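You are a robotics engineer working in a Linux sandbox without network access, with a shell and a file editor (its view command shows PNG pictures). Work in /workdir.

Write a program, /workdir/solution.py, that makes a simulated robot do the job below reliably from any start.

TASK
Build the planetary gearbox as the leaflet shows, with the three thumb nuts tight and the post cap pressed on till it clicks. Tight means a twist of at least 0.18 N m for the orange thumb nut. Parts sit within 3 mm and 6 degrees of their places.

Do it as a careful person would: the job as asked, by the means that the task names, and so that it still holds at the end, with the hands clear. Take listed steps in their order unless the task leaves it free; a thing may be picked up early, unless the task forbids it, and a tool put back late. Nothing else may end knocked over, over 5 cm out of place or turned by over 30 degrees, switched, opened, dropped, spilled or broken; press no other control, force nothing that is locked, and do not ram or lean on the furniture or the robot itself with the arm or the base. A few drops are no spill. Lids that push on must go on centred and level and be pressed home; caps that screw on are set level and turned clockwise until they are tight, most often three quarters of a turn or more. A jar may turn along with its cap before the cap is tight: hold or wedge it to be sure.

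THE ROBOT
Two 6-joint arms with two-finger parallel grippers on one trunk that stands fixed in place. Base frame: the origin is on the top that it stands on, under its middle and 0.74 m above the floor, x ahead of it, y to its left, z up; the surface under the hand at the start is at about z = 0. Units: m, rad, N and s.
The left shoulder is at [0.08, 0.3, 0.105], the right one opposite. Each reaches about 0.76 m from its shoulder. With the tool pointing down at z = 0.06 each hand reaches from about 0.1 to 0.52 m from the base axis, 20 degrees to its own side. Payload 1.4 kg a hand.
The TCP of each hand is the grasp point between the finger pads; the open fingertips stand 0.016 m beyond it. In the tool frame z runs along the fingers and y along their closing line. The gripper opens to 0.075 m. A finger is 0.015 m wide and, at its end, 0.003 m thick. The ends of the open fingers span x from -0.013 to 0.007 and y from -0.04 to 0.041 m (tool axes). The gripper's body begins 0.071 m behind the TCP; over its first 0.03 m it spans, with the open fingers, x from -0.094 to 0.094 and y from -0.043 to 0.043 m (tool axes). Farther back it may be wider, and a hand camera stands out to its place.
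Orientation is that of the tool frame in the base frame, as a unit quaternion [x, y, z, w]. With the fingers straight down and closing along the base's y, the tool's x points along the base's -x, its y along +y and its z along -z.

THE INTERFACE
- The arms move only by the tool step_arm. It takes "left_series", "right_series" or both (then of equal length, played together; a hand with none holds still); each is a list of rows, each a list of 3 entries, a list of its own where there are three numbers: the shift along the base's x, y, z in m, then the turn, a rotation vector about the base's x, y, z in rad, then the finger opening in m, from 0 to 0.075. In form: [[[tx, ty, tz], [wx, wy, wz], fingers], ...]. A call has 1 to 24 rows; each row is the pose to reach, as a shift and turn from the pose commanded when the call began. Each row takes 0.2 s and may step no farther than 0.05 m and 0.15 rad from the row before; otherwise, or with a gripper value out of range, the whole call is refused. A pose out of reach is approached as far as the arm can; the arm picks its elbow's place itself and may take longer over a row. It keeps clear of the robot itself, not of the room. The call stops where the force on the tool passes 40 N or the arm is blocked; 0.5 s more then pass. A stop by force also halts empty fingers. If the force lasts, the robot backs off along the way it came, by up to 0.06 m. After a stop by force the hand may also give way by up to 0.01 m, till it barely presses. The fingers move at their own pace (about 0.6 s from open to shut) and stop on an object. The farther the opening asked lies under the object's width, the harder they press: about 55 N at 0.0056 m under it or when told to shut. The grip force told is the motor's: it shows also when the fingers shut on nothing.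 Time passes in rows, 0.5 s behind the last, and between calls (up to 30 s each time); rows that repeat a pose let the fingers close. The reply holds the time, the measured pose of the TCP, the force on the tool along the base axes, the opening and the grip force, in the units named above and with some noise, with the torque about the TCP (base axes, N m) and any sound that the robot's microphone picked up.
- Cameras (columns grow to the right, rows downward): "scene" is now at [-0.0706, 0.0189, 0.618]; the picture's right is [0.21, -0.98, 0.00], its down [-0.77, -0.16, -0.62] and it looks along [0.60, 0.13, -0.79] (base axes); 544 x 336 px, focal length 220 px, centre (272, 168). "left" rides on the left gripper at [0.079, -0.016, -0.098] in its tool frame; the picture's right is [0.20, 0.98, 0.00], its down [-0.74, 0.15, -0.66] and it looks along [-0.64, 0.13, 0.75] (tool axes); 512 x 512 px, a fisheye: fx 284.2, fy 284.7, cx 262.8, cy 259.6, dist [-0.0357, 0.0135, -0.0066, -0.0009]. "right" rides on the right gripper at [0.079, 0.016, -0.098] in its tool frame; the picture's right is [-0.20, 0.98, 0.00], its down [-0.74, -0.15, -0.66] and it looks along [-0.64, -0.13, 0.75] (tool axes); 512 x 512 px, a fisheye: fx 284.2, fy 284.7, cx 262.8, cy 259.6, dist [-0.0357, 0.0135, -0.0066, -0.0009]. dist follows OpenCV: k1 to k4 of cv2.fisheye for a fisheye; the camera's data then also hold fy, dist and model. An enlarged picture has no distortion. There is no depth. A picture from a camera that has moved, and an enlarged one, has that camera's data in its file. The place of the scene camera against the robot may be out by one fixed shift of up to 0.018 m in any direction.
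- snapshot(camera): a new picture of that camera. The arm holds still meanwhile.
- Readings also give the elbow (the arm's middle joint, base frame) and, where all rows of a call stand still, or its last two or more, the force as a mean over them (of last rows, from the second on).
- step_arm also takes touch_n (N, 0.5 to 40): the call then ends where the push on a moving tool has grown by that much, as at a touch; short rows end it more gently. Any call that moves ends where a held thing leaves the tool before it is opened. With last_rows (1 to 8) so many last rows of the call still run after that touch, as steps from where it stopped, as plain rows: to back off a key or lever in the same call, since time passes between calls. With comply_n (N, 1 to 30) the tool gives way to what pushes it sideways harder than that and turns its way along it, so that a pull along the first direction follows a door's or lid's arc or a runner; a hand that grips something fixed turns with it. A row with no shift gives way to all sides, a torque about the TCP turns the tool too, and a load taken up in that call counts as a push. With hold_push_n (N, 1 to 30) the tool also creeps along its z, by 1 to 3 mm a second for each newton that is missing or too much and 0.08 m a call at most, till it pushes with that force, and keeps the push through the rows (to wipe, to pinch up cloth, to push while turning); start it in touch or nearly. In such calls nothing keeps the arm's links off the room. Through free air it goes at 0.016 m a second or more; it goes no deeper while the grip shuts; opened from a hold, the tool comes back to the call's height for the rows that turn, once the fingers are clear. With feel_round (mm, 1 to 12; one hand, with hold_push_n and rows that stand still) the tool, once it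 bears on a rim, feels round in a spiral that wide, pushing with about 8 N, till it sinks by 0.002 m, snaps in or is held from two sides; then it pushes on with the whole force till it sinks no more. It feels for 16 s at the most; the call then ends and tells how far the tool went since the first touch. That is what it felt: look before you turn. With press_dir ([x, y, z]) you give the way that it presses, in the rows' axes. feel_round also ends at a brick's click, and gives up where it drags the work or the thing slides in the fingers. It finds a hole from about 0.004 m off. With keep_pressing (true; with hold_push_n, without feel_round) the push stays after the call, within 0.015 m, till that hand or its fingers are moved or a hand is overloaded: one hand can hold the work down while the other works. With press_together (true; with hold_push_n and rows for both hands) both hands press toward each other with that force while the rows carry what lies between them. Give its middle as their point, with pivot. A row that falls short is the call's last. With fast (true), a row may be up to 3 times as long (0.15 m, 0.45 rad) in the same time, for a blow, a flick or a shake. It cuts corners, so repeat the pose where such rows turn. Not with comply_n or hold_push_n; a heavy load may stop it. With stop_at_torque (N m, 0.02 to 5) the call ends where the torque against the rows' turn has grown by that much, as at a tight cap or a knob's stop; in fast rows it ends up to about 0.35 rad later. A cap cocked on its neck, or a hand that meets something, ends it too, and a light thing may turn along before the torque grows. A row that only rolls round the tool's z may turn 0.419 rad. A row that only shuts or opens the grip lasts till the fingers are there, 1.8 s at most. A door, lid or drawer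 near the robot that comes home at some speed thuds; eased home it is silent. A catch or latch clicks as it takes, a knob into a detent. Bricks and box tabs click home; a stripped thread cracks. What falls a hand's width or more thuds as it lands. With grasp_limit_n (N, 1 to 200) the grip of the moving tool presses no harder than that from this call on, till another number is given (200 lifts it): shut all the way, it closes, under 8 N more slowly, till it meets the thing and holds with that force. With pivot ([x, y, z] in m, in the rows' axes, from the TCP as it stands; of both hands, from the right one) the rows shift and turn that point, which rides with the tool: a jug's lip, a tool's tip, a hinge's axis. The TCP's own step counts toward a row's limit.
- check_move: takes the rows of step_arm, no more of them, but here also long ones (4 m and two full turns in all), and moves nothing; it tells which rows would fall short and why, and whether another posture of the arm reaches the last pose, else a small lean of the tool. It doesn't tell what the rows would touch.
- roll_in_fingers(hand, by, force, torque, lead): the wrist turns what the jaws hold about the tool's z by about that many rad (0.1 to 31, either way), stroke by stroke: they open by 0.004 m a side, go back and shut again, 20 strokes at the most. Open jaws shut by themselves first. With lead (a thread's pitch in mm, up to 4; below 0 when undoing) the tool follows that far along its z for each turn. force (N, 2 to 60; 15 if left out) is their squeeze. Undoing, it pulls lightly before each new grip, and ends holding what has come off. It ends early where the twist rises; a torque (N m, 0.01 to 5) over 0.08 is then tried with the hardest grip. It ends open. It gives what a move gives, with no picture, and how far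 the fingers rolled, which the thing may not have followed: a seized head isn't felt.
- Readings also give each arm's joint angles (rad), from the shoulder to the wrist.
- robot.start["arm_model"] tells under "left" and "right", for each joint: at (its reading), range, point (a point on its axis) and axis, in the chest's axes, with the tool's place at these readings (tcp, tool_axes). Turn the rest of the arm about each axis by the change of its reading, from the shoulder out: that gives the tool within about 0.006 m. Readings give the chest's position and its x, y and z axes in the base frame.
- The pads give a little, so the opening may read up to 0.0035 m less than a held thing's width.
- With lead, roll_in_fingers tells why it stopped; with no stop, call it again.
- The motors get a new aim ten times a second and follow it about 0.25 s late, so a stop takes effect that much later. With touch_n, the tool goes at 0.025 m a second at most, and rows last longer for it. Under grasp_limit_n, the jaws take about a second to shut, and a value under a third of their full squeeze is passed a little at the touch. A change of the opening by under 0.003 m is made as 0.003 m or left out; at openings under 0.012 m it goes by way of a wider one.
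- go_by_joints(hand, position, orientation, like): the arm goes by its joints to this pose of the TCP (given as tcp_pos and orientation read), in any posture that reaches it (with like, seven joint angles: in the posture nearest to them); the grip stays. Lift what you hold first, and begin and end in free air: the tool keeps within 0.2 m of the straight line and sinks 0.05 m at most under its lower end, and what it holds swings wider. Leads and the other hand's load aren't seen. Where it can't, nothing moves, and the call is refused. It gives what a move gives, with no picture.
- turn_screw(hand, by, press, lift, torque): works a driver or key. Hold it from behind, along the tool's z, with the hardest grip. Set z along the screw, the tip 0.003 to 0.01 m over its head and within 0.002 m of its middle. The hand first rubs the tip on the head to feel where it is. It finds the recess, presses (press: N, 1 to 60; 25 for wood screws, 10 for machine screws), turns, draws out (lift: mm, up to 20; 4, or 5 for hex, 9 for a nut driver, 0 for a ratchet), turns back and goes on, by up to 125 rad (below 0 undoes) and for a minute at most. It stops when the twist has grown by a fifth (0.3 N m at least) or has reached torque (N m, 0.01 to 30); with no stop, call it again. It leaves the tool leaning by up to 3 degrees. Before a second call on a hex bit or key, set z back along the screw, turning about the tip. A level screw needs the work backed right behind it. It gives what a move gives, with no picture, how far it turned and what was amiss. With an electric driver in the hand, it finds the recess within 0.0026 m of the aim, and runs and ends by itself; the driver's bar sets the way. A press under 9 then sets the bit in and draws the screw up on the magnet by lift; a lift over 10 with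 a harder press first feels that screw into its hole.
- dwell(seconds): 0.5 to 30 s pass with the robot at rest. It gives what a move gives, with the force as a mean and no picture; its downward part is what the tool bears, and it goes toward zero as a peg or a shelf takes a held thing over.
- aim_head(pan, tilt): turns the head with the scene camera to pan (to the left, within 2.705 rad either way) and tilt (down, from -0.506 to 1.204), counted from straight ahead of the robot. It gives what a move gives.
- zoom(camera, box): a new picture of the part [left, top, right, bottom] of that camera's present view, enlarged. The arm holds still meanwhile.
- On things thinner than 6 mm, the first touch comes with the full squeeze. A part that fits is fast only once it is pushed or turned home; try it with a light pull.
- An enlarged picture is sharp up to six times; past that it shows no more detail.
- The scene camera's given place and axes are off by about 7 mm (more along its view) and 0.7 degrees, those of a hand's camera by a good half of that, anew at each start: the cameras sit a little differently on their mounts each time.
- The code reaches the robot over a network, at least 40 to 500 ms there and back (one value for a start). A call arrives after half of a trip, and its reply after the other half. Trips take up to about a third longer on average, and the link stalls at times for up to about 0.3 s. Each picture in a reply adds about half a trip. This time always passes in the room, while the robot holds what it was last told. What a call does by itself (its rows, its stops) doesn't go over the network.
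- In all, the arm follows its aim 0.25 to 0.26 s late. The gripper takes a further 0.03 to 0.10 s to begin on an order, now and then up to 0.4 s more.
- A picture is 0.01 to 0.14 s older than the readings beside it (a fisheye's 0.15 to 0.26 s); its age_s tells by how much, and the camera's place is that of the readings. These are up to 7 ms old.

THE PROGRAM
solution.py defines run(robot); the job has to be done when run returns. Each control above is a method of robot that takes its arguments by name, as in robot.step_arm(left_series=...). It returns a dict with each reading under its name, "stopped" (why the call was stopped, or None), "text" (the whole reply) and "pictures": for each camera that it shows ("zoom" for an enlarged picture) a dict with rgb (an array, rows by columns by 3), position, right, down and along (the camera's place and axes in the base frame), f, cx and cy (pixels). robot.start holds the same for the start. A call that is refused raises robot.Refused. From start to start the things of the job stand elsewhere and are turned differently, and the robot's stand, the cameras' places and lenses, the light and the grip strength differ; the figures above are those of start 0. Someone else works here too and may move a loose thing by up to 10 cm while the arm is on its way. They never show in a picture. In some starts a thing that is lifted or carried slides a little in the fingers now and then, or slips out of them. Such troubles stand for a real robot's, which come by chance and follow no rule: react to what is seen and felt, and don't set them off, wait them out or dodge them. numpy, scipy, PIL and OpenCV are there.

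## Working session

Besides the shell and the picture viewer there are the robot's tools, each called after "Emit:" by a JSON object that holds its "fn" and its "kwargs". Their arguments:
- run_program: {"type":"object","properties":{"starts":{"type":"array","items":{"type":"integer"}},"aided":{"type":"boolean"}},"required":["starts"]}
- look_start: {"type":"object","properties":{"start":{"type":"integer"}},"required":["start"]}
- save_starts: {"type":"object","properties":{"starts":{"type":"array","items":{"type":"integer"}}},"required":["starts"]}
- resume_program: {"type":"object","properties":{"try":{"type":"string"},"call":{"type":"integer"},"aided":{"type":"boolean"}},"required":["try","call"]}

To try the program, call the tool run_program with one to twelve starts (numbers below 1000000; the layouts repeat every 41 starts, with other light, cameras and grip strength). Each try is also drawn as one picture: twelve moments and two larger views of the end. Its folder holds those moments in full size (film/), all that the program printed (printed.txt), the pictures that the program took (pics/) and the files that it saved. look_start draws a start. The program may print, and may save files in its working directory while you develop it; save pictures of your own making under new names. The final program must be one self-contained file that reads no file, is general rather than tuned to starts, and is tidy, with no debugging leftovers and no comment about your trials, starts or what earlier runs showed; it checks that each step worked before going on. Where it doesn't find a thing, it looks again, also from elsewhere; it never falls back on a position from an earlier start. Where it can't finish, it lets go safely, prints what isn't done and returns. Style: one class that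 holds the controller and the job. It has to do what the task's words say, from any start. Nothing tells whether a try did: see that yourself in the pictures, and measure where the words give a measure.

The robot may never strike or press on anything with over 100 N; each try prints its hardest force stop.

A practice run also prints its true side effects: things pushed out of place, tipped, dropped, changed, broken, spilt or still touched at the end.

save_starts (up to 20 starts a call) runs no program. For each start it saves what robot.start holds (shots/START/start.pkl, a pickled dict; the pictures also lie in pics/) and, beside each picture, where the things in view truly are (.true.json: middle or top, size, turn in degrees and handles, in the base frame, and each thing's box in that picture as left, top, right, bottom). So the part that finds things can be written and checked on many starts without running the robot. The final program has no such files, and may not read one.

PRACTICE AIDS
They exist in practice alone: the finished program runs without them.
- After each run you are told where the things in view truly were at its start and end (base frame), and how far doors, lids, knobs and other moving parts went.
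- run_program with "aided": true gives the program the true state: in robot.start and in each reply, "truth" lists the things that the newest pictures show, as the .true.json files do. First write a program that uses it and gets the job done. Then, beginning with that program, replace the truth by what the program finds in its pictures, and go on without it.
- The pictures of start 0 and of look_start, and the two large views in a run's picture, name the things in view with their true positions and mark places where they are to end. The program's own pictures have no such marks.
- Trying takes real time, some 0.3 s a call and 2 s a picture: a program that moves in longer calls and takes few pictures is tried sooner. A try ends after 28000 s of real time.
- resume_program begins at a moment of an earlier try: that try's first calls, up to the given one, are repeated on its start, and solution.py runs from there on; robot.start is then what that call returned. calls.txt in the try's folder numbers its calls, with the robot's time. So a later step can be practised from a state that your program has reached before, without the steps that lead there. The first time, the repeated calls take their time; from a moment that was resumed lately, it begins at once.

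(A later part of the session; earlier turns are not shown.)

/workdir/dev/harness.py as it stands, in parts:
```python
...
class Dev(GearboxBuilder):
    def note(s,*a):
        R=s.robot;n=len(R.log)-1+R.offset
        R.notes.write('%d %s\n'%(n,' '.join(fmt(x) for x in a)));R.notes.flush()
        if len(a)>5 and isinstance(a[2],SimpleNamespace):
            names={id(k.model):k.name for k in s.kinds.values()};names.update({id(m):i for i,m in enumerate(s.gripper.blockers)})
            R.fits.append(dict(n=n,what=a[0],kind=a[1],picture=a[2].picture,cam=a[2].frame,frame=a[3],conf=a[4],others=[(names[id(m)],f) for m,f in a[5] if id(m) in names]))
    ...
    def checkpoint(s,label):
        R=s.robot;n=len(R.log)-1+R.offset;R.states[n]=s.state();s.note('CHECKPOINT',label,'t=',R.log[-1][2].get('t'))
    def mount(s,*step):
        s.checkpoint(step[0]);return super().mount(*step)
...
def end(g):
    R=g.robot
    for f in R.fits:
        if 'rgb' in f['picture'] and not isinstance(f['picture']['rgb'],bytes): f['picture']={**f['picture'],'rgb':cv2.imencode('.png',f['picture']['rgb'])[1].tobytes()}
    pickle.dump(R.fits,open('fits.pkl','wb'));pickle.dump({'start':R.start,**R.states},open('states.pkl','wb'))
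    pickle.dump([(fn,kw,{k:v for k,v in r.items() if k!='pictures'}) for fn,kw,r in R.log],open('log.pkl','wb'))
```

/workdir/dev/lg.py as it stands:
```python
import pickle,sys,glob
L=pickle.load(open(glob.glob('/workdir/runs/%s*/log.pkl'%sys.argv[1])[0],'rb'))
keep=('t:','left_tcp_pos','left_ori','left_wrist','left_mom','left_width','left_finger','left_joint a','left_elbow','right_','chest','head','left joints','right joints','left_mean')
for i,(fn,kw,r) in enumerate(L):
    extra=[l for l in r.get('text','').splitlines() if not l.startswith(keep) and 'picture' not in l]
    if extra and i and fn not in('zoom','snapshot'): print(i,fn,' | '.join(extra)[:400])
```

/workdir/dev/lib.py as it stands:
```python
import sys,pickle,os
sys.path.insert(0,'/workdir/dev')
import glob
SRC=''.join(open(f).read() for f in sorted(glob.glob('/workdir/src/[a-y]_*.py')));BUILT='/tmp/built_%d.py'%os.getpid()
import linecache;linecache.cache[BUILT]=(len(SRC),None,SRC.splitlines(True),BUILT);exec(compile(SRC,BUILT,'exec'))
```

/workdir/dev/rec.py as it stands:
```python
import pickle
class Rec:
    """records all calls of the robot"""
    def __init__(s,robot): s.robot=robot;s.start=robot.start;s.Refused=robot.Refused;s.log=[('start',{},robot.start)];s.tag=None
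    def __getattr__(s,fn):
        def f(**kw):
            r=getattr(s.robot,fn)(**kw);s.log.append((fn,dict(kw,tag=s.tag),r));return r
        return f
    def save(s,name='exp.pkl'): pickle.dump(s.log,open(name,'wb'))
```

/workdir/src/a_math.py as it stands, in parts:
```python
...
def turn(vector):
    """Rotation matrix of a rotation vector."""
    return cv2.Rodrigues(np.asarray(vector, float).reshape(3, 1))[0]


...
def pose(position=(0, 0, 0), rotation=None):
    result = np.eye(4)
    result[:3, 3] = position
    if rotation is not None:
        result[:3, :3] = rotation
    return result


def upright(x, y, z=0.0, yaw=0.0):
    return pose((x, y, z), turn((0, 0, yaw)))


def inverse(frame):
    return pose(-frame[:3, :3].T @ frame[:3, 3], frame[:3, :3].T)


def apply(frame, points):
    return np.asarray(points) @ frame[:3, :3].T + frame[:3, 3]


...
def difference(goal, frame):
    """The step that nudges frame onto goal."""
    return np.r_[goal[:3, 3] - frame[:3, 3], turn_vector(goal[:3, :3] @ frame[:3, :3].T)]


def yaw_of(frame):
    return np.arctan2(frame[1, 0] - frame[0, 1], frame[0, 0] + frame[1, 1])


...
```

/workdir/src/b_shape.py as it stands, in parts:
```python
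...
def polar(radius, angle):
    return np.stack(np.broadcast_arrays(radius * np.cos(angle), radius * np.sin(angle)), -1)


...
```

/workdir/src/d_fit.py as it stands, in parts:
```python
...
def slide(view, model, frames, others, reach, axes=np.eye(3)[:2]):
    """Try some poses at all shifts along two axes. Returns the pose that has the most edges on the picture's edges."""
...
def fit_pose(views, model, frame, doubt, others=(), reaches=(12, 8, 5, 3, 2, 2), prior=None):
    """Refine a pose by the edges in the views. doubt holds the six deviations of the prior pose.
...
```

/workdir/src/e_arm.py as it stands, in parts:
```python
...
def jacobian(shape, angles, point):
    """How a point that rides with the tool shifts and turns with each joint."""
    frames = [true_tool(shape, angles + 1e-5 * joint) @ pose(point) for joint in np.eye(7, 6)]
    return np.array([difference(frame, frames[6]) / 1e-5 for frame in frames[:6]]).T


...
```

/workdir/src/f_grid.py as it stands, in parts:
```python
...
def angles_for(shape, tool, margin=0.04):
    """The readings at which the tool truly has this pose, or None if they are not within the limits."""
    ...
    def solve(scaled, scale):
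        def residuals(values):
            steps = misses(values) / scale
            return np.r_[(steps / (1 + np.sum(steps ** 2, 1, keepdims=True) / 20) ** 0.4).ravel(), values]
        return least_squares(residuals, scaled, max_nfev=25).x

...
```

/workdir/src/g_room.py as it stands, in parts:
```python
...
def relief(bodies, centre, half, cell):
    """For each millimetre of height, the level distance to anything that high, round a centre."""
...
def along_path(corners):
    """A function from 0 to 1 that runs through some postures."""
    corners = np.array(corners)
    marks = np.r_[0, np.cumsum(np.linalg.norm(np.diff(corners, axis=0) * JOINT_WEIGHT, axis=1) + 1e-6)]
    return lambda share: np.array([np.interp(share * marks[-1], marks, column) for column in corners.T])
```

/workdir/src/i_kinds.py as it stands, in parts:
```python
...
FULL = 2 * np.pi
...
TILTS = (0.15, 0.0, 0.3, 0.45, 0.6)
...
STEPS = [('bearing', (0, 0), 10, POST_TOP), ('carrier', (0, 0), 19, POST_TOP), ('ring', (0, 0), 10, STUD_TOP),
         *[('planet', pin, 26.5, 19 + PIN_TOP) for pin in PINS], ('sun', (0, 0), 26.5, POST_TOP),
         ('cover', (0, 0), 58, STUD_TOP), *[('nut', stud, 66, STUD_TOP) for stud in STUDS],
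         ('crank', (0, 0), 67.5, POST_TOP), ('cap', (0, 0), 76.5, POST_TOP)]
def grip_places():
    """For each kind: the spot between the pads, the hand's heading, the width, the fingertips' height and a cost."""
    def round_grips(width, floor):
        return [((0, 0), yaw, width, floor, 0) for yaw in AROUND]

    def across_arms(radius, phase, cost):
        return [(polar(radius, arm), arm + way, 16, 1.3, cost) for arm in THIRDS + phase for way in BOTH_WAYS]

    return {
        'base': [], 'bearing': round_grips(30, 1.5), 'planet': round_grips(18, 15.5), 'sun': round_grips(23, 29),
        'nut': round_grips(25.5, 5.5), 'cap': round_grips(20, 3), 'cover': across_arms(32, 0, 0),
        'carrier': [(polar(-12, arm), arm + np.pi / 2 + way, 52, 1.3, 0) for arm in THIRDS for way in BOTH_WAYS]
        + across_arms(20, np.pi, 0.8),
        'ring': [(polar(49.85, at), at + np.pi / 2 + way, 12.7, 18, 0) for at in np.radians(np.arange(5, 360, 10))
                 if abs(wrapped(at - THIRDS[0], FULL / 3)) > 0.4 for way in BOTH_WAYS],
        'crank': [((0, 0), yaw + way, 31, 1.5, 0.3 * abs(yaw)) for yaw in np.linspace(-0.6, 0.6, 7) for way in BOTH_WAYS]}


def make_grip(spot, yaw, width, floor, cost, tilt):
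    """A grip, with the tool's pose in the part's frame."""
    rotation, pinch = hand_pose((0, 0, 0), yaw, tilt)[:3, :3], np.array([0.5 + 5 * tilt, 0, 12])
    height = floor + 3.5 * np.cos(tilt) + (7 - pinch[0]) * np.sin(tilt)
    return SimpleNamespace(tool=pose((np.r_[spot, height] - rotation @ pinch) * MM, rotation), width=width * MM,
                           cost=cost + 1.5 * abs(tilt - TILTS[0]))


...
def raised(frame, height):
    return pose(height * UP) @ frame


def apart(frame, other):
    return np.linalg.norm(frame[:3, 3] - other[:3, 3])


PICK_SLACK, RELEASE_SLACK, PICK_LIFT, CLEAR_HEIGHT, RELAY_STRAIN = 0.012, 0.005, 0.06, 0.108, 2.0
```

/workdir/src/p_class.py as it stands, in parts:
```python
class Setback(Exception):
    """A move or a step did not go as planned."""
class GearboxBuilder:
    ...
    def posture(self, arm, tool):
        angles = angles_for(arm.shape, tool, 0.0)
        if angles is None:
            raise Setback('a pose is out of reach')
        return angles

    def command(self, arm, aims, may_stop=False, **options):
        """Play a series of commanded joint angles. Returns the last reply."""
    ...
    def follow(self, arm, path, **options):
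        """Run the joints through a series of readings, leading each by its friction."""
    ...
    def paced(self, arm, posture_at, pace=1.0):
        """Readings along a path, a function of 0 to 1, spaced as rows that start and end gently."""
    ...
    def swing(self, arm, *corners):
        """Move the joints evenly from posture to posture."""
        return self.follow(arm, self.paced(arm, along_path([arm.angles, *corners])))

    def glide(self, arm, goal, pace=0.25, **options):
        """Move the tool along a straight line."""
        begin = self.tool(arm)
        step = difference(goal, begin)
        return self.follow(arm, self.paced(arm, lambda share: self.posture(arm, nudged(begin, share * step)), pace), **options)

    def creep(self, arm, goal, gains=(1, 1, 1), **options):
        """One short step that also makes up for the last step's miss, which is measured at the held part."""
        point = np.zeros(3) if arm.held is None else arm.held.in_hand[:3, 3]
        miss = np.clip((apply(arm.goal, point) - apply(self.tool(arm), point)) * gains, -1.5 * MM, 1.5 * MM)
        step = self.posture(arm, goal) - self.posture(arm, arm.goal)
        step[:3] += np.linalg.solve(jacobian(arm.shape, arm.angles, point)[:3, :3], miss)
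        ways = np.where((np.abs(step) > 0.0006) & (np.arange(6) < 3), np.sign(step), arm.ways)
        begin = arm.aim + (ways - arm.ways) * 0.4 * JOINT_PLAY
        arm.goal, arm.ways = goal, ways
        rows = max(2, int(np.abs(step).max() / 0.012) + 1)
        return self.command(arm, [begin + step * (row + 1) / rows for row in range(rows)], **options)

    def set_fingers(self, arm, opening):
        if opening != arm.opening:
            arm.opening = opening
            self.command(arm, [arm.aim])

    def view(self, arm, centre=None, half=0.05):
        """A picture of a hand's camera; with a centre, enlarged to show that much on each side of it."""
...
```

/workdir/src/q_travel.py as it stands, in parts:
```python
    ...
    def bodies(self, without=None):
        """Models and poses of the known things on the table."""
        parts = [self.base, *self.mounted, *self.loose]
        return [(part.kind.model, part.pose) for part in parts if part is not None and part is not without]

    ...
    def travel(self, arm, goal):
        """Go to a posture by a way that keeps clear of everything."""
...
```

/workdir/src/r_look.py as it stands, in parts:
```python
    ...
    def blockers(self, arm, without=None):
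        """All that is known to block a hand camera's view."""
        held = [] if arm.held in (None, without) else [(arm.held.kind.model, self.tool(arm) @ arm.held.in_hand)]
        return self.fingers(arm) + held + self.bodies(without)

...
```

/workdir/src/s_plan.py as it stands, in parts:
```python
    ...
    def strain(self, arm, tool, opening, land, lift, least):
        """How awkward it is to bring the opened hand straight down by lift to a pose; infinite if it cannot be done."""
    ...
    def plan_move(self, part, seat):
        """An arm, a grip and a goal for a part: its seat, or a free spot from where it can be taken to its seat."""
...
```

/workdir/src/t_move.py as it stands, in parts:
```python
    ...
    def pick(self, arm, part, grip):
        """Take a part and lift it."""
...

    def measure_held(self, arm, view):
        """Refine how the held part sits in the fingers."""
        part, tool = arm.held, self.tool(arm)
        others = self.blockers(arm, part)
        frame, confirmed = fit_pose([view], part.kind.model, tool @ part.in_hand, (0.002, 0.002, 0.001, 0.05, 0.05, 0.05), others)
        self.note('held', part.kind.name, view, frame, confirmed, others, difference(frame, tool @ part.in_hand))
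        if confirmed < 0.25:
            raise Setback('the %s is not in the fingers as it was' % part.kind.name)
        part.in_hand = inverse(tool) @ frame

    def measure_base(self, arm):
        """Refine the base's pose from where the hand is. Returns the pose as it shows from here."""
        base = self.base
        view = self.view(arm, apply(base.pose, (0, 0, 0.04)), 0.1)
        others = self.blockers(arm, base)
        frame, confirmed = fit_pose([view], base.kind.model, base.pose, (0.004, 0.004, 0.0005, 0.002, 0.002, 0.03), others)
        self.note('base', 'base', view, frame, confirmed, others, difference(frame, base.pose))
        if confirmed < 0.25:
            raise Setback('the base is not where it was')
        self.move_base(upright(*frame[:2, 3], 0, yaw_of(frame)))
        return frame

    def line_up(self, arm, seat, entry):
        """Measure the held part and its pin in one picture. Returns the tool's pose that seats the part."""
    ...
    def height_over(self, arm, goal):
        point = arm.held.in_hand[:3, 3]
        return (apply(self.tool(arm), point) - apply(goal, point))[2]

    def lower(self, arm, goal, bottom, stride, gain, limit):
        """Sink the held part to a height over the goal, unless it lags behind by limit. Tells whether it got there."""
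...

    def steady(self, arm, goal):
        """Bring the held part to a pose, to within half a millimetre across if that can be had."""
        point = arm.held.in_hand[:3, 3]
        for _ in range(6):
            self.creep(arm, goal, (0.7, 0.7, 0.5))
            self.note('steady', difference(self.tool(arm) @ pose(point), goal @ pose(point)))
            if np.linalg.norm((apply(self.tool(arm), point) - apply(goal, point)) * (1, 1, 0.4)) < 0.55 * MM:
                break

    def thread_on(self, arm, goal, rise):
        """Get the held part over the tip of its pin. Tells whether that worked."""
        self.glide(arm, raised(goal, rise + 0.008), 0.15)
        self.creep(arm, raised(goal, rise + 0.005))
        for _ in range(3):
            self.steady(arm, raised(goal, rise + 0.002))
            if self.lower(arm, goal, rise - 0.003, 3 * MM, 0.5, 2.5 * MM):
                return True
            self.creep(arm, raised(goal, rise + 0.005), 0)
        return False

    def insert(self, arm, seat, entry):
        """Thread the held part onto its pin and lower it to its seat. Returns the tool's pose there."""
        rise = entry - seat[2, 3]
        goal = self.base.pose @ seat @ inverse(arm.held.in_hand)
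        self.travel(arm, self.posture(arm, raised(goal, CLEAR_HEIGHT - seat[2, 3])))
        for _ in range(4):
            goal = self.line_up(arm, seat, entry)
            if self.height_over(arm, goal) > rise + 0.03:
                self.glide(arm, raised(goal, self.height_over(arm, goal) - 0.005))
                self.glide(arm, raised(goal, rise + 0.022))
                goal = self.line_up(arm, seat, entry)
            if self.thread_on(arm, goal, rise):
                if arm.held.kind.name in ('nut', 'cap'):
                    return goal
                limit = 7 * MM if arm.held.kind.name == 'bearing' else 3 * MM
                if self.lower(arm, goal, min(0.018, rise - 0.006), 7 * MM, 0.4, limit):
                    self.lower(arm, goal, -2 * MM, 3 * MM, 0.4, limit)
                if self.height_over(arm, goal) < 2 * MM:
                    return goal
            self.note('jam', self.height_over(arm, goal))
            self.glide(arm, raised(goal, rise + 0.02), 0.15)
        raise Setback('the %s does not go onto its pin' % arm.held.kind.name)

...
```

```bash
cd /workdir; python - <<'E'
s=open('src/i_kinds.py').read()
a=s.index("        'ring': [(polar(49.85");b=s.index("        'crank': [((0, 0)")
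s=s[:a]+"""        'ring': [(stud, at + way + yaw + np.pi / 2, 16.9, 31.5, 0.8 * abs(yaw)) for stud, at in zip(STUDS, THIRDS)
                 for way in BOTH_WAYS for yaw in np.linspace(-0.75, 0.75, 7)],
"""+s[b:]
open('src/i_kinds.py','w').write(s)

s=open('src/p_class.py').read()
a=s.index("    def creep(");b=s.index("    def set_fingers(")
s=s[:a]+'''    def creep(self, arm, goal, gains=1.0, circle=0.0, wiggle=0.0, **options):
        """One short step that also makes up for the last step's miss, which is measured at the held part.

        On the way the part can run round a small circle and wiggle about the vertical."""
        point = np.zeros(3) if arm.held is None else arm.held.in_hand[:3, 3]
        miss = np.clip((apply(arm.goal, point) - apply(self.tool(arm), point)) * gains, -1.5 * MM, 1.5 * MM)
        slopes = jacobian(arm.shape, arm.angles, point)
        step = self.posture(arm, goal) - self.posture(arm, arm.goal)
        step[:3] += np.linalg.solve(slopes[:3, :3], miss)
        ways = np.where(np.abs(step) > 0.0006, np.sign(step), arm.ways) * (circle == 0)
        ways[3:] = arm.ways[3:]
        begin = arm.aim + (ways - arm.ways) * 0.4 * JOINT_PLAY
        arm.goal, arm.ways = goal, ways
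        count = 24 if circle else max(2, int(np.abs(step).max() / 0.012) + 1)
        rows = np.arange(1, count + 1)
        aims = begin + step * np.minimum(rows / (0.6 * count if circle else count), 1)[:, None]
        swell = np.minimum(np.minimum(rows / 2, (count - rows) / 5), 1)
        aims[:, :3] += polar(circle * swell, rows * FULL / 6.5) @ np.linalg.inv(slopes[:3, :3])[:, :2].T
        aims += np.outer(wiggle * swell * np.sin(rows * FULL / 10), np.linalg.solve(slopes, np.eye(6)[5]))
        return self.command(arm, aims, **options)

'''+s[b:]
open('src/p_class.py','w').write(s)

s=open('src/t_move.py').read()
a=s.index("    def measure_held(");b=s.index("    def measure_base(")
s=s[:a]+'''    def measure_held(self, arm, view):
        """Refine how the held part sits in the fingers; if it has slid, search more widely."""
        part, tool = arm.held, self.tool(arm)
        model, others, pinch = part.kind.model, self.blockers(arm, part), pose((0, 0, 0.012))
        frame, confirmed = fit_pose([view], model, tool @ part.in_hand, (0.002, 0.002, 0.001, 0.05, 0.05, 0.05), others)
        for lean in (0, 0.04, -0.04, 0.08, -0.08, 0.13, -0.13, 0.19, -0.19, 0.26, -0.26):
            if confirmed > 0.52:
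                break
            trials = [tool @ pinch @ pose(rotation=turn((0, lean, yaw))) @ inverse(pinch) @ part.in_hand
                      for yaw in np.linspace(-0.14, 0.14, 9)]
            _, trial = slide(view, model, trials, others, 0.008, tool[:3, [0, 2]].T)
            fit = fit_pose([view], model, trial, (0.003, 0.003, 0.003, 0.08, 0.08, 0.08), others, (16, 10, 7, 5, 3, 2, 2))
            frame, confirmed = fit if fit[1] > confirmed + 0.02 else (frame, confirmed)
        self.note('held', part.kind.name, view, frame, confirmed, others, difference(frame, tool @ part.in_hand))
        if confirmed < 0.35:
            raise Setback('the %s is not in the fingers as it was' % part.kind.name)
        part.in_hand = inverse(tool) @ frame

'''+s[b:]
a=s.index("    def steady(");b=s.index("    def insert(")
s=s[:a]+'''    def thread_on(self, arm, goal, rise):
        """Feel the held part over the tip of its pin. Tells whether that worked."""
        self.glide(arm, raised(goal, rise + 0.008), 0.15)
        point = pose(arm.held.in_hand[:3, 3])
        for height in (0.005, 0.003):
            self.creep(arm, raised(goal, rise + height), 0.7, 2 * MM)
            self.note('hover', difference(self.tool(arm) @ point, arm.goal @ point))
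        for depth, gain, circle, wiggle in ((2.5, 0.6, 2, 0), (3, 0, 2.7, 0.015), (3.3, 0, 3.5, 0.025)):
            reply = self.creep(arm, raised(goal, rise - depth * MM), gain, circle * MM, wiggle)
            self.note('feel', self.height_over(arm, goal) - rise, difference(self.tool(arm) @ point, arm.goal @ point), reply[arm.side + '_wrist_force'])
            if self.height_over(arm, goal) < rise - 1.8 * MM:
                return True
        return False

'''+s[b:]
open('src/t_move.py','w').write(s)
E
```

```text
(no output)
```

Emit:
{"fn": "resume_program", "kwargs": {"try": "018_start46", "call": 188, "aided": true}}

```text
start 46: the program ran to its end; ended at 655 s after 245 calls; force stops 0; side effects: none; picture: runs/020_start46/film.png
truly, at the start (base frame, m): gearbox base middle [0.31, 0.195, 0.045], turned -98.0 degrees; sealed bearing middle [0.291, 0.45, 0.005], turned 103.0 degrees; planet carrier middle [0.169, 0.268, 0.016], turned -108.0 degrees; ring gear middle [0.411, 0.421, 0.024], turned 86.0 degrees; planet gear middle [0.307, 0.54, 0.014], turned -11.0 degrees; planet gear middle [0.245, 0.394, 0.014], turned 166.0 degrees; planet gear middle [0.121, 0.505, 0.014], turned -114.0 degrees; sun gear middle [0.467, 0.211, 0.025], turned 153.0 degrees; three-armed cover middle [0.388, -0.064, 0.004], turned 157.0 degrees; hand crank middle [0.267, 0.019, 0.018], turned 103.0 degrees; orange thumb nut middle [0.26, -0.042, 0.008], turned -13.0 degrees; orange thumb nut middle [0.078, 0.158, 0.008], turned -107.0 degrees; orange thumb nut middle [0.452, 0.126, 0.008], turned 13.0 degrees; post cap middle [0.435, 0.296, 0.008], turned 36.0 degrees; yellow fuse middle [0.395, -0.248, 0.017], turned -90.0 degrees;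 radio module middle [0.445, -0.248, 0.024], turned -90.0 degrees
truly, at the end (base frame, m): gearbox base middle [0.31, 0.195, 0.045], turned -98.0 degrees; sealed bearing middle [0.301, 0.196, 0.015], turned 35.0 degrees; planet carrier middle [0.305, 0.202, 0.035], turned 143.0 degrees; ring gear middle [0.298, 0.204, 0.034], turned 22.0 degrees; planet gear middle [0.313, 0.169, 0.041], turned -127.0 degrees; planet gear middle [0.272, 0.2, 0.041], turned 114.0 degrees; planet gear middle [0.319, 0.22, 0.041], turned -98.0 degrees; sun gear middle [0.301, 0.196, 0.052], turned 172.0 degrees; three-armed cover middle [0.291, 0.184, 0.062], turned 141.0 degrees; hand crank middle [0.267, 0.019, 0.018], turned 103.0 degrees; orange thumb nut middle [0.26, -0.042, 0.008], turned -13.0 degrees; orange thumb nut middle [0.078, 0.158, 0.008], turned -107.0 degrees; orange thumb nut middle [0.452, 0.126, 0.008], turned 13.0 degrees; plug-in relay middle [0.295, -0.248, 0.019], turned -90.0 degrees; red fuse middle [0.245, -0.248, 0.017], turned -90.0 degrees; terminal plug middle [0.195, -0.248, 0.019], turned -90.0 degrees
```

```bash
cd /workdir; cat runs/020_start46/printed.txt; grep -v -E ' (fine|base|lower) ' runs/020_start46/notes.txt | cut -c1-130; grep -B2 CHECK runs/020_start46/notes.txt | grep lower
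```

```text
188 CHECKPOINT ring t= 252.7
188 plan ring left 0.4331 (302.3 196.3 10.0 y21.8 t0.0)
193 examine ring  (419.8 422.6 0.0 y85.7 t0.0) 0.6372  0.5066
201 at pick ring [0.1 -0.2 0.1|0.1 0.0 -0.2]
202 width ring -0.001
207 held ring  (298.9 195.2 110.2 y21.2 t0.8) 0.5795  [-1.8 -0.6 0.1|0.2 -0.7 -0.6]
212 held ring  (300.7 194.8 100.0 y21.5 t0.5) 0.6449  [-0.5 -0.3 0.5|-0.2 0.4 0.2]
214 hover [0.7 0.6 -1.1|0.3 -0.1 0.1]
215 hover [0.8 0.2 1.0|0.2 -0.6 -0.1]
216 feel -0.002764 [0.3 0.9 -0.3|0.8 -0.5 -0.1] [0.9, -0.9, 0.0]
234 CHECKPOINT planet t= 325.6
234 plan planet left 0.2169 (272.2 199.6 26.5 y-38.3 t0.0)
238 examine planet  (246.1 394.8 0.0 y16.2 t0.0) 0.5148  0.4711
246 at pick planet [-0.1 0.9 -1.1|-0.2 0.3 0.4]
247 width planet -0.0021
252 held planet  (272.7 198.2 106.9 y-40.3 t0.3) 0.5894  [-0.8 0.2 0.8|0.0 0.1 -2.1]
252 carrier carrier  (302.0 196.0 19.1 y-98.7 t0.0) 0.7645  [0.2 0.3 0.0|0.0 0.0 -0.3]
257 held planet  (271.4 200.8 72.0 y-39.1 t0.3) 0.5951  [-0.1 -0.0 0.1|-0.0 -0.1 -1.1]
257 carrier carrier  (302.7 196.7 19.4 y-98.7 t0.0) 0.7154  [0.0 -0.1 0.0|0.0 -0.0 -0.1]
259 hover [-0.0 1.0 -1.2|0.0 0.5 0.8]
260 hover [0.1 -1.0 -0.4|-0.3 0.2 0.5]
261 feel -0.002775 [0.0 -1.2 -0.3|-0.5 0.2 0.5] [2.0, -0.8, 0.5]
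272 CHECKPOINT planet t= 386
272 plan planet left 1.075 (313.4 168.5 26.5 y-98.3 t0.0)
276 examine planet  (307.1 540.7 0.0 y19.0 t0.0) 0.5199  0.4578
284 at pick planet [-0.8 1.0 -0.8|-0.1 -0.0 0.1]
285 width planet -0.0021
290 held planet  (311.3 170.7 106.9 y-101.1 t0.6) 0.5612  [0.1 0.7 0.4|0.2 0.0 -2.8]
290 carrier carrier  (302.0 196.4 18.9 y-100.5 t0.0) 0.4599  [-0.0 -0.1 0.0|-0.0 -0.0 -1.6]
295 held planet  (310.7 169.2 69.8 y-94.8 t0.7) 0.6144  [-0.0 -0.1 -0.0|-0.1 0.1 -0.6]
295 carrier carrier  (302.3 197.7 19.0 y-100.2 t0.0) 0.5043  [0.0 -0.1 0.0|-0.0 -0.0 -0.0]
297 hover [-0.3 -0.2 -1.5|0.0 0.3 0.5]
298 hover [0.8 -0.1 -0.1|0.1 -0.0 0.5]
299 feel -0.0019 [0.9 0.9 0.6|0.1 -0.1 0.7] [1.6, -0.3, 0.6]
310 CHECKPOINT planet t= 449.3
310 plan planet left 0.6498 (320.6 221.3 26.5 y21.9 t0.0)
314 examine planet  (121.6 505.7 0.0 y6.3 t0.0) 0.5274  0.4808
322 at pick planet [-0.1 0.5 1.5|0.6 -0.4 -0.1]
323 width planet -0.0021
328 held planet  (322.0 223.5 109.5 y22.7 t0.5) 0.526  [1.7 0.6 0.8|0.0 0.0 1.1]
328 carrier carrier  (302.1 196.6 19.1 y-98.5 t0.0) 0.7583  [-0.0 0.1 0.0|0.0 0.0 1.8]
333 held planet  (320.3 221.4 70.2 y22.7 t0.1) 0.5333  [-0.2 -0.0 0.2|0.0 0.1 0.3]
333 carrier carrier  (301.9 196.7 19.1 y-98.8 t0.0) 0.7407  [-0.2 0.0 -0.0|0.0 0.0 -0.3]
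335 hover [2.1 0.0 0.2|0.1 -0.2 0.5]
336 hover [-1.0 -0.7 -0.7|0.2 0.0 0.3]
337 feel -0.002668 [0.9 0.2 -0.2|-0.1 -0.0 0.7] [-0.4, -0.1, -0.7]
341 jam 0.0135
345 held planet  (322.0 222.8 69.8 y27.6 t4.2) 0.544  [1.3 1.0 0.1|2.2 -3.3 4.8]
345 carrier carrier  (302.6 198.2 19.1 y-97.3 t0.0) 0.6909  [0.1 0.3 0.0|0.0 0.0 1.3]
347 hover [0.5 0.0 -0.6|-0.0 0.0 0.1]
348 hover [-0.2 1.7 0.1|-0.2 -0.1 0.3]
349 feel -0.001976 [0.3 -1.4 0.5|-0.5 0.1 -0.3] [2.3, -0.3, 0.7]
359 CHECKPOINT sun t= 537
359 plan sun left 1.205 (302.4 197.7 26.5 y82.0 t0.0)
363 examine sun  (468.3 212.5 0.0 y63.0 t0.0) 0.6875  0.5345
371 at pick sun [0.2 0.3 0.2|0.2 0.3 -0.1]
372 width sun -0.0013
377 held sun  (302.0 198.1 110.5 y82.2 t0.4) 0.6465  [-0.4 -0.2 1.0|-0.2 -0.0 0.2]
379 hover [1.6 1.0 -0.8|0.0 -0.0 0.7]
380 hover [-0.8 -0.7 1.3|-0.2 -0.3 0.2]
381 feel -0.0032 [0.1 0.5 -0.7|0.2 -0.0 0.5] [1.4, 0.1, 1.7]
397 CHECKPOINT cover t= 597
397 plan cover left 0.6757 (301.5 196.4 58.0 y21.7 t0.0)
401 examine cover  (395.5 -51.2 0.0 y37.1 t0.0) 0.6257  0.614
409 at pick cover [0.3 0.3 -0.4|0.2 -0.1 0.1]
410 width cover -0.0012
415 held cover  (302.4 197.6 108.6 y22.5 t0.6) 0.6366  [0.4 0.0 0.0|-0.5 0.1 0.6]
420 held cover  (303.5 196.7 100.6 y21.9 t0.2) 0.6766  [-0.1 0.2 0.2|0.1 0.1 -0.1]
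422 hover [0.1 -0.3 -0.6|-0.1 0.2 -0.3]
423 hover [0.9 0.1 -0.2|-0.2 -0.1 -0.2]
424 feel -0.002074 [0.7 -1.6 0.4|-0.4 -0.3 -0.3] [-2.6, 0.7, -1.8]
433 CHECKPOINT nuts t= 654.9
231 lower -6.516e-05 [-0.2 -0.1 0.8|0.8 0.1 -0.0] [-0.6, 3.1, 6.3] 0
232 lower -0.001264 [0.1 -0.1 1.6|0.7 0.2 -0.0] [-2.6, 2.1, 11.3] 0
269 lower -0.0005727 [-1.0 0.8 2.7|-0.4 0.7 1.0] [0.3, -0.5, 12.3] 0
270 lower -0.0009844 [-2.0 -0.2 3.7|-0.5 0.5 0.6] [-0.8, 1.2, 14.6] 0
307 lower -0.001102 [1.4 -1.4 2.5|-0.5 -0.2 0.4] [-1.2, 0.7, 9.9] 0
308 lower -0.0012 [1.4 -1.4 3.4|-0.5 -0.3 0.4] [-1.5, 0.9, 9.5] 0
356 lower 0.0004111 [-0.3 -0.4 1.7|-0.6 0.4 0.0] [0.9, 0.8, 8.9] 0
357 lower -0.0001856 [-0.2 -0.6 3.5|-0.6 0.3 -0.1] [1.7, 0.8, 14.0] 0
394 lower 0.0006224 [-0.0 -0.2 1.1|0.2 0.1 0.4] [0.0, 0.0, 7.3] 0
395 lower 0.0001277 [-0.1 0.1 3.3|0.2 0.0 0.4] [-1.7, 0.4, 13.8] 0
430 lower 0.0001133 [0.6 -0.2 -0.4|-0.4 -0.5 -0.2] [1.6, 0.3, 1.9] 0
431 lower -0.001231 [0.5 -0.1 0.4|-0.5 -0.6 -0.2] [1.3, -2.1, 9.0] 0
```

```bash
cd /workdir
cat > solution.py <<'E'
exec(open('/workdir/dev/harness.py').read())
def run(robot):
    g=begin(robot,('020_start46',433))
    try:
        name,place,height,entry=STEPS[8]
        kind, seat, entry = g.kinds[name], upright(*np.multiply(place, MM), height * MM), entry * MM
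        part = min((part for part in g.loose if part.kind is kind), key=lambda part: apart(part.pose, g.base.pose))
        arm, grip, goal = g.plan_move(part, g.base.pose @ seat)
        g.pick(arm,part,grip);part.seat=inverse(g.base.pose)@goal
        g.travel(arm, g.posture(arm, raised(goal@inverse(part.in_hand), CLEAR_HEIGHT - seat[2, 3])))
        goal=g.line_up(arm,part.seat,entry);g.glide(arm, raised(goal, .03));goal=g.line_up(arm,part.seat,entry)
        g.goal=goal;g.checkpoint('hover');g.note('goal',goal.round(5).tolist())
        g.note('on',g.thread_on(arm,goal,.012))
        g.lower(arm,goal,-2*MM,2*MM,.4,2.5*MM)
        g.checkpoint('down')
        def tr():
            r=g.robot.log[-1][2]
            return [t for t in r.get('truth',[]) if 'nut' in str(t.get('name',''))]
        g.view(arm,apply(g.tool(arm),part.in_hand[:3,3]),.04);g.note('truth',g.robot.log[-1][2].get('truth'))
        centre=pose(apply(goal,part.in_hand[:3,3]))
        h=(arm.goal[:3,3]-goal[:3,3])[2]
        for k in range(1,9):
            tool=raised(centre@upright(0,0,0,-.2*k)@inverse(centre)@goal,h)
            if angles_for(arm.shape,tool,.03) is None: break
            r=g.glide(arm,tool,.3,stop_at_torque=.3,may_stop=True)
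            g.note('turn',k,g.height_over(arm,goal),difference(g.tool(arm),tool),r['left_wrist_force'],r['left_moment'],r['stopped'])
        g.view(arm,apply(g.tool(arm),part.in_hand[:3,3]),.04);g.note('truth',[t for t in g.robot.log[-1][2].get('truth') if 'nut' in str(t)])
    finally: end(g)
E
```

```text
(no output)
```

Emit:
{"fn": "resume_program", "kwargs": {"try": "020_start46", "call": 433, "aided": true}}

```text
start 46: the program ran to its end; ended at 723 s after 42 calls; force stops 1, the hardest at 46 N; side effects: gb nut2 is still touched; picture: runs/021_start46/film.png
truly, at the start (base frame, m): gearbox base middle [0.31, 0.195, 0.045], turned -98.0 degrees; sealed bearing middle [0.291, 0.45, 0.005], turned 103.0 degrees; planet carrier middle [0.169, 0.268, 0.016], turned -108.0 degrees; ring gear middle [0.411, 0.421, 0.024], turned 86.0 degrees; planet gear middle [0.307, 0.54, 0.014], turned -11.0 degrees; planet gear middle [0.245, 0.394, 0.014], turned 166.0 degrees; planet gear middle [0.121, 0.505, 0.014], turned -114.0 degrees; sun gear middle [0.467, 0.211, 0.025], turned 153.0 degrees; three-armed cover middle [0.388, -0.064, 0.004], turned 157.0 degrees; hand crank middle [0.267, 0.019, 0.018], turned 103.0 degrees; orange thumb nut middle [0.26, -0.042, 0.008], turned -13.0 degrees; orange thumb nut middle [0.078, 0.158, 0.008], turned -107.0 degrees; orange thumb nut middle [0.452, 0.126, 0.008], turned 13.0 degrees; post cap middle [0.435, 0.296, 0.008], turned 36.0 degrees; yellow fuse middle [0.395, -0.248, 0.017], turned -90.0 degrees; radio module middle [0.445, -0.248, 0.024], turned -90.0 degrees
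truly, at the end (base frame, m): gearbox base middle [0.31, 0.195, 0.045], turned -98.0 degrees; sealed bearing middle [0.301, 0.196, 0.015], turned 35.0 degrees; planet carrier middle [0.306, 0.202, 0.035], turned 142.0 degrees; ring gear middle [0.298, 0.203, 0.034], turned 22.0 degrees; planet gear middle [0.312, 0.168, 0.041], turned -127.0 degrees; planet gear middle [0.272, 0.201, 0.041], turned 112.0 degrees; planet gear middle [0.319, 0.22, 0.041], turned -98.0 degrees; sun gear middle [0.301, 0.196, 0.052], turned 172.0 degrees; three-armed cover middle [0.391, -0.065, 0.004], turned 157.0 degrees; hand crank middle [0.267, 0.019, 0.018], turned 103.0 degrees; orange thumb nut middle [0.26, -0.042, 0.008], turned -13.0 degrees; orange thumb nut middle [0.078, 0.158, 0.008], turned -107.0 degrees; orange thumb nut middle [0.362, 0.187, 0.08], turned -5.0 degrees; post cap middle [0.435, 0.296, 0.008], turned 36.0 degrees; leaflet middle [0.604, 0.222, 0.133], turned -90.0 degrees; plug-in relay middle [0.295, -0.248, 0.019], turned -90.0 degrees
```

```bash
cd /workdir; cat runs/021_start46/printed.txt; cat runs/021_start46/notes.txt | cut -c1-1500; python dev/lg.py 021
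```

```text
433 plan nut left 0.9265 (364.0 186.8 66.0 y81.5 t0.0)
437 examine nut  (453.2 123.4 0.0 y13.1 t0.0) 0.7676  0.7681
445 at pick nut [-1.6 0.5 -9.2|0.4 -0.1 0.4]
446 width nut -0.0023
450 base base  (302.7 197.3 0.6 y-98.1 t0.0) 0.6764  [0.3 1.4 0.6|0.0 -0.0 0.4]
451 held nut  (364.4 186.7 84.6 y83.4 t1.0) 0.7675  [-0.8 0.6 -0.2|0.6 -0.2 1.2]
451 fine base  (302.8 197.5 0.6 y-98.0 t0.0) 0.5761  [0.0 0.2 0.0|-0.0 0.0 0.0]
454 base base  (302.4 197.9 0.2 y-98.1 t0.0) 0.682  [-0.3 0.6 0.2|0.0 0.0 -0.0]
455 held nut  (362.2 188.1 78.2 y84.3 t0.7) 0.7407  [0.2 -0.0 0.0|-0.0 -0.4 0.5]
455 fine base  (302.5 198.0 0.2 y-98.1 t0.0) 0.6356  [0.0 0.1 0.0|-0.0 0.0 0.0]
455 CHECKPOINT hover t= None
455 goal [[-0.92022, 0.37207, 0.12153, 0.36377], [0.3667, 0.92809, -0.06474, 0.18917], [-0.13688, -0.01501, -0.99047, 0.07899], [0.0, 0.0, 0.0, 1.0]]
457 hover [-2.7 -0.5 -10.7|-0.8 0.2 0.6]
458 hover [0.1 -0.1 -11.5|-0.7 -0.6 0.6]
459 feel -0.01077 [-1.4 -0.1 -8.3|-0.7 -0.5 0.4] [-1.5, -1.0, 25.5]
459 on True
460 lower 0.0005281 [-1.5 -0.1 -7.0|-0.7 -0.5 0.5] [-1.2, -0.6, 27.1] 0
461 lower 3.66e-05 [-1.4 0.1 -5.5|-0.8 -0.7 0.6] [-0.8, -1.6, 27.3] 0
462 lower -0.000263 [-1.5 0.2 -3.8|-0.9 -0.7 0.6] [-0.7, -2.1, 27.3] 0
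463 lower -0.0001441 [-0.7 -0.1 -1.9|-1.0 -1.2 0.6] [-0.7, -1.7, 25.0] 0
464 lower -0.0009474 [-1.0 0.1 -0.9|-1.0 -1.1 0.6] [-2.3, -1.6, 25.9] 0
465 lower -0.001244 [-1.3 0.4 -0.1|-1.0 -1.2 0.6] [-2.7, -1.4, 27.8] 0
465 CHECKPOINT down t= 702
466 truth [{'name': 'gearbox base', 'centre': [0.31, 0.195, 0.045], 'size': [0.14, 0.134, 0.089], 'yaw': -98.0, 'tilt': 0, 'foot_top_z': [0.0, 0.089]}, {'name': 'sealed bearing', 'centre': [0.301, 0.196, 0.015], 'size': [0.03, 0.03, 0.009], 'yaw': 35.0, 'tilt': 0, 'foot_top_z': [0.01, 0.019]}, {'name': 'planet carrier', 'centre': [0.306, 0.202, 0.035], 'size': [0.068, 0.061, 0.031], 'yaw': 142.0, 'tilt': 0, 'foot_top_z': [0.019, 0.05]}, {'name': 'ring gear', 'centre': [0.298, 0.203, 0.034], 'size': [0.124, 0.126, 0.048], 'yaw': 22.0, 'tilt': 0, 'foot_top_z': [0.01, 0.058]}, {'name': 'planet gear', 'centre': [0.312, 0.168, 0.041], 'size': [0.034, 0.034, 0.027], 'yaw': -127.0, 'tilt': 0, 'foot_top_z': [0.027, 0.054]}, {'name': 'planet gear', 'centre': [0.272, 0.201, 0.041], 'size': [0.034, 0.034, 0.027], 'yaw': 112.0, 'tilt': 0, 'foot_top_z': [0.027, 0.054]}, {'name': 'planet gear', 'centre': [0.319, 0.22, 0.041], 'size': [0.034, 0.034, 0.027], 'yaw': -98.0, 'tilt': 0, 'foot_top_z': [0.027, 0.054]}, {'name': 'sun gear', 'centre': [0.301, 0.196, 0.052], 'size': [0.033, 0.033, 0.05], 'yaw': 172.0, 'tilt': 0, 'foot_top_z': [0.027, 0.077]}, {'name': 'three-armed cover', 'centre': [0.391, -0.065, 0.004], 'size': [0.126, 0.112, 0.008], 'yaw': 157.0, 'tilt': 0, 'foot_top_z': [0.0, 0.008]}, {'name': 'hand crank', 'centre': [0.267, 0.019, 0.018], 'size': [0.058, 0.031, 0.036], 'yaw': 103.0, 'tilt': 0, 'foot_top_z': [0.0, 0.036]}, {'name': 'orange thumb nut', 'centre': [0.26, -0.042, 0.0
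467 turn 1 0.0005084 [0.2 -0.8 1.6|-2.0 -2.5 11.9] [-2.9, 0.1, 6.5] [0.1, -0.28, -0.02] stopped in row 3 (left hand): the force on the tool passed its limit at 46 N (the readings are from after the stop); the commanded pose is now the measured one
468 turn 2 0.0001137 [-0.1 -1.8 1.3|-0.1 -0.1 0.6] [-1.0, 0.0, 11.9] [0.04, -0.21, 0.08] None
469 turn 3 0.0002239 [-0.3 -2.4 1.4|0.1 -0.4 0.1] [-1.5, -1.5, 8.8] [0.02, -0.13, 0.01] None
470 turn 4 -0.000558 [-0.8 -2.3 0.6|0.1 -0.6 0.2] [1.6, -2.3, 17.0] [0.07, 0.2, 0.04] None
471 turn 5 -0.0002467 [-0.3 -1.0 0.9|0.3 -0.4 0.5] [-0.5, -2.0, 12.3] [0.06, -0.09, 0.05] None
472 turn 6 -0.0002121 [-1.1 -2.2 0.9|0.1 -1.3 0.1] [1.9, -2.2, 11.8] [-0.01, 0.11, 0.04] None
473 turn 7 -0.0004108 [-0.8 -1.2 0.7|0.2 -0.8 0.5] [-0.1, -2.1, 10.5] [-0.09, -0.25, 0.06] None
474 turn 8 -0.0006939 [-0.9 -1.1 0.5|0.2 -0.9 0.2] [0.9, -2.5, 10.8] [0.02, -0.05, 0.02] None
475 truth [{'name': 'orange thumb nut', 'centre': [0.26, -0.042, 0.008], 'size': [0.025, 0.024, 0.016], 'yaw': -13.0, 'tilt': 0, 'foot_top_z': [0.0, 0.016]}, {'name': 'orange thumb nut', 'centre': [0.078, 0.158, 0.008], 'size': [0.025, 0.024, 0.016], 'yaw': -107.0, 'tilt': 0, 'foot_top_z': [0.0, 0.016]}, {'name': 'orange thumb nut', 'centre': [0.362, 0.187, 0.08], 'size': [0.025, 0.024, 0.016], 'yaw': -5.0, 'tilt': 0, 'foot_top_z': [0.072, 0.088]}]
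34 step_arm stops so far: 1, the hardest at 46 N | stopped in row 3 (left hand): the force on the tool passed its limit at 46 N (the readings are from after the stop); the commanded pose is now the measured one
35 step_arm stops so far: 1, the hardest at 46 N
36 step_arm stops so far: 1, the hardest at 46 N
37 step_arm stops so far: 1, the hardest at 46 N
38 step_arm stops so far: 1, the hardest at 46 N
39 step_arm stops so far: 1, the hardest at 46 N
40 step_arm stops so far: 1, the hardest at 46 N
41 step_arm stops so far: 1, the hardest at 46 N
```

```bash
cd /workdir
python - <<'E'
s=open('src/p_class.py').read()
s=s.replace('''        """Move the joints evenly from posture to posture."""
        return self.follow(arm, self.paced(arm, along_path([arm.angles, *corners])))
''','''        """Move the joints evenly from posture to posture, in free air. A lag beyond friction is made up for later."""
        self.follow(arm, self.paced(arm, along_path([arm.angles, *corners])))
        arm.aim = arm.angles + np.clip(arm.aim - arm.angles, -2.2 * JOINT_PLAY, 2.2 * JOINT_PLAY)
''')
open('src/p_class.py','w').write(s)
E
cat > src/u_fix.py <<'E'

    # ------------------------------------------------------------ nuts and cap

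    def stroke_plan(self, arm, nut):
        """The grip and the first and last heading of the longest clockwise stroke that the arm has at a nut."""
        land, best = relief(self.bodies(), nut[:3, 3], 0.2, MM), (-np.inf, None, 0, 0)
        headings = np.arange(72) * FULL / 36
        for tilt in TILTS[:4]:
            grip, first, roll = make_grip((0, 0), 0, 25.5, 5, 0, tilt), None, 0
            for heading in headings:
                tool = nut @ upright(0, 0, 0, heading) @ grip.tool
                if self.strain(arm, tool, grip.width + STROKE_SLACK, land, 0.02, 3 * MM) == np.inf:
                    first = None
                    continue
                if first is None or abs(self.posture(arm, tool)[5] - roll) > 1:
                    first = heading
                roll = self.posture(arm, tool)[5]
                best = max(best, (heading - first - 3 * tilt, grip, heading, first), key=lambda option: option[0])
        return best[1:]

    def wind(self, arm, nut, tool, first, last, pace, **options):
        """Turn the hand about a nut's axis from one heading to another."""
        def posture_at(share):
            return self.posture(arm, nut @ upright(0, 0, 0, first + share * (last - first)) @ tool)

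        return self.follow(arm, self.paced(arm, posture_at, pace), **options)
E
echo "STROKE_SLACK = 0.014" >> src/i_kinds.py
cat > solution.py <<'E'
exec(open('/workdir/dev/harness.py').read())
def run(robot):
    g=begin(robot,('020_start46',397))
    try:
        g.mount(*STEPS[7]);g.checkpoint('nuts')
        name,place,height,entry=STEPS[8]
        kind, seat, entry = g.kinds[name], upright(*np.multiply(place, MM), height * MM), entry * MM
        part = min((part for part in g.loose if part.kind is kind), key=lambda part: apart(part.pose, g.base.pose))
        arm, grip, goal = g.plan_move(part, g.base.pose @ seat)
        g.pick(arm,part,grip);part.seat=inverse(g.base.pose)@goal
        g.travel(arm, g.posture(arm, raised(goal@inverse(part.in_hand), CLEAR_HEIGHT - seat[2, 3])))
        goal=g.line_up(arm,part.seat,entry);g.glide(arm, raised(goal, .03));goal=g.line_up(arm,part.seat,entry)
        g.note('on',g.thread_on(arm,goal,.012))
        g.lower(arm,goal,-2*MM,2*MM,.4,2*MM)
        def tr():
            g.view(arm,apply(nut,(0,0,.01)),.04)
            g.note('truth',[{k:v for k,v in t.items() if k not in('size','name')} for t in g.robot.log[-1][2].get('truth') if 'nut' in str(t) and t['centre'][2]>.03 or 'base' in t['name']])
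        nut=goal@part.in_hand;nut=upright(*nut[:3,3],yaw_of(nut));tr()
        arm.held=None;g.set_fingers(arm,grip.width+STROKE_SLACK);g.glide(arm,raised(goal,.025));g.checkpoint('down');tr()
        grip,hi,lo=g.stroke_plan(arm,nut);g.note('stroke',hi,lo,grip.cost,nut.round(5).tolist())
        top=nut@upright(0,0,0,hi)@grip.tool
        g.swing(arm,g.posture(arm,raised(top,.025)));g.glide(arm,top)
        for k in range(14):
            g.creep(arm,top);g.note('at',difference(g.tool(arm),top))
            arm.opening=0;r=g.command(arm,[arm.aim],grasp_limit_n=15);g.note('gripped',arm.width,difference(g.tool(arm),top),r['left_finger_force'],r['left_moment'])
            r=g.wind(arm,nut,grip.tool,hi,lo,.8,stop_at_torque=.1,may_stop=True)
            g.note('turn',k,difference(g.tool(arm),nut@upright(0,0,0,lo)@grip.tool),r['left_wrist_force'],r['left_moment'],r['stopped'],r['t'])
            g.set_fingers(arm,grip.width+STROKE_SLACK)
            now=lo+(yaw_of(inverse(nut)@g.tool(arm)@inverse(grip.tool))-lo+.5)%FULL-.5
            g.wind(arm,nut,grip.tool,now,hi,1);tr();g.checkpoint('stroke')
            if r['stopped']: break
    finally: end(g)
E
```

```text
(no output)
```

Emit:
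{"fn": "resume_program", "kwargs": {"try": "020_start46", "call": 397, "aided": true}}

```text
start 46: the program ran to its end; ended at 1099 s after 182 calls; force stops 0; side effects: none; picture: runs/022_start46/film.png
truly, at the start (base frame, m): gearbox base middle [0.31, 0.195, 0.045], turned -98.0 degrees; sealed bearing middle [0.291, 0.45, 0.005], turned 103.0 degrees; planet carrier middle [0.169, 0.268, 0.016], turned -108.0 degrees; ring gear middle [0.411, 0.421, 0.024], turned 86.0 degrees; planet gear middle [0.307, 0.54, 0.014], turned -11.0 degrees; planet gear middle [0.245, 0.394, 0.014], turned 166.0 degrees; planet gear middle [0.121, 0.505, 0.014], turned -114.0 degrees; sun gear middle [0.467, 0.211, 0.025], turned 153.0 degrees; three-armed cover middle [0.388, -0.064, 0.004], turned 157.0 degrees; hand crank middle [0.267, 0.019, 0.018], turned 103.0 degrees; orange thumb nut middle [0.26, -0.042, 0.008], turned -13.0 degrees; orange thumb nut middle [0.078, 0.158, 0.008], turned -107.0 degrees; orange thumb nut middle [0.452, 0.126, 0.008], turned 13.0 degrees; post cap middle [0.435, 0.296, 0.008], turned 36.0 degrees; yellow fuse middle [0.395, -0.248, 0.017], turned -90.0 degrees; radio module middle [0.445, -0.248, 0.024], turned -90.0 degrees
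truly, at the end (base frame, m): gearbox base middle [0.31, 0.195, 0.045], turned -98.0 degrees; sealed bearing middle [0.301, 0.196, 0.015], turned 35.0 degrees; planet carrier middle [0.306, 0.202, 0.035], turned 144.0 degrees; ring gear middle [0.299, 0.203, 0.034], turned 22.0 degrees; planet gear middle [0.313, 0.168, 0.041], turned -128.0 degrees; planet gear middle [0.271, 0.199, 0.041], turned 110.0 degrees; planet gear middle [0.319, 0.22, 0.041], turned -97.0 degrees; sun gear middle [0.302, 0.196, 0.052], turned 173.0 degrees; three-armed cover middle [0.291, 0.183, 0.062], turned 142.0 degrees; hand crank middle [0.267, 0.019, 0.018], turned 103.0 degrees; orange thumb nut middle [0.26, -0.042, 0.008], turned -13.0 degrees; orange thumb nut middle [0.078, 0.158, 0.008], turned -107.0 degrees; orange thumb nut middle [0.372, 0.21, 0.018], turned -133.0 degrees; leaflet middle [0.604, 0.222, 0.133], turned -90.0 degrees; plug-in relay middle [0.295, -0.248, 0.019], turned -90.0 degrees; red fuse middle [0.245, -0.248, 0.017], turned -90.0 degrees
```

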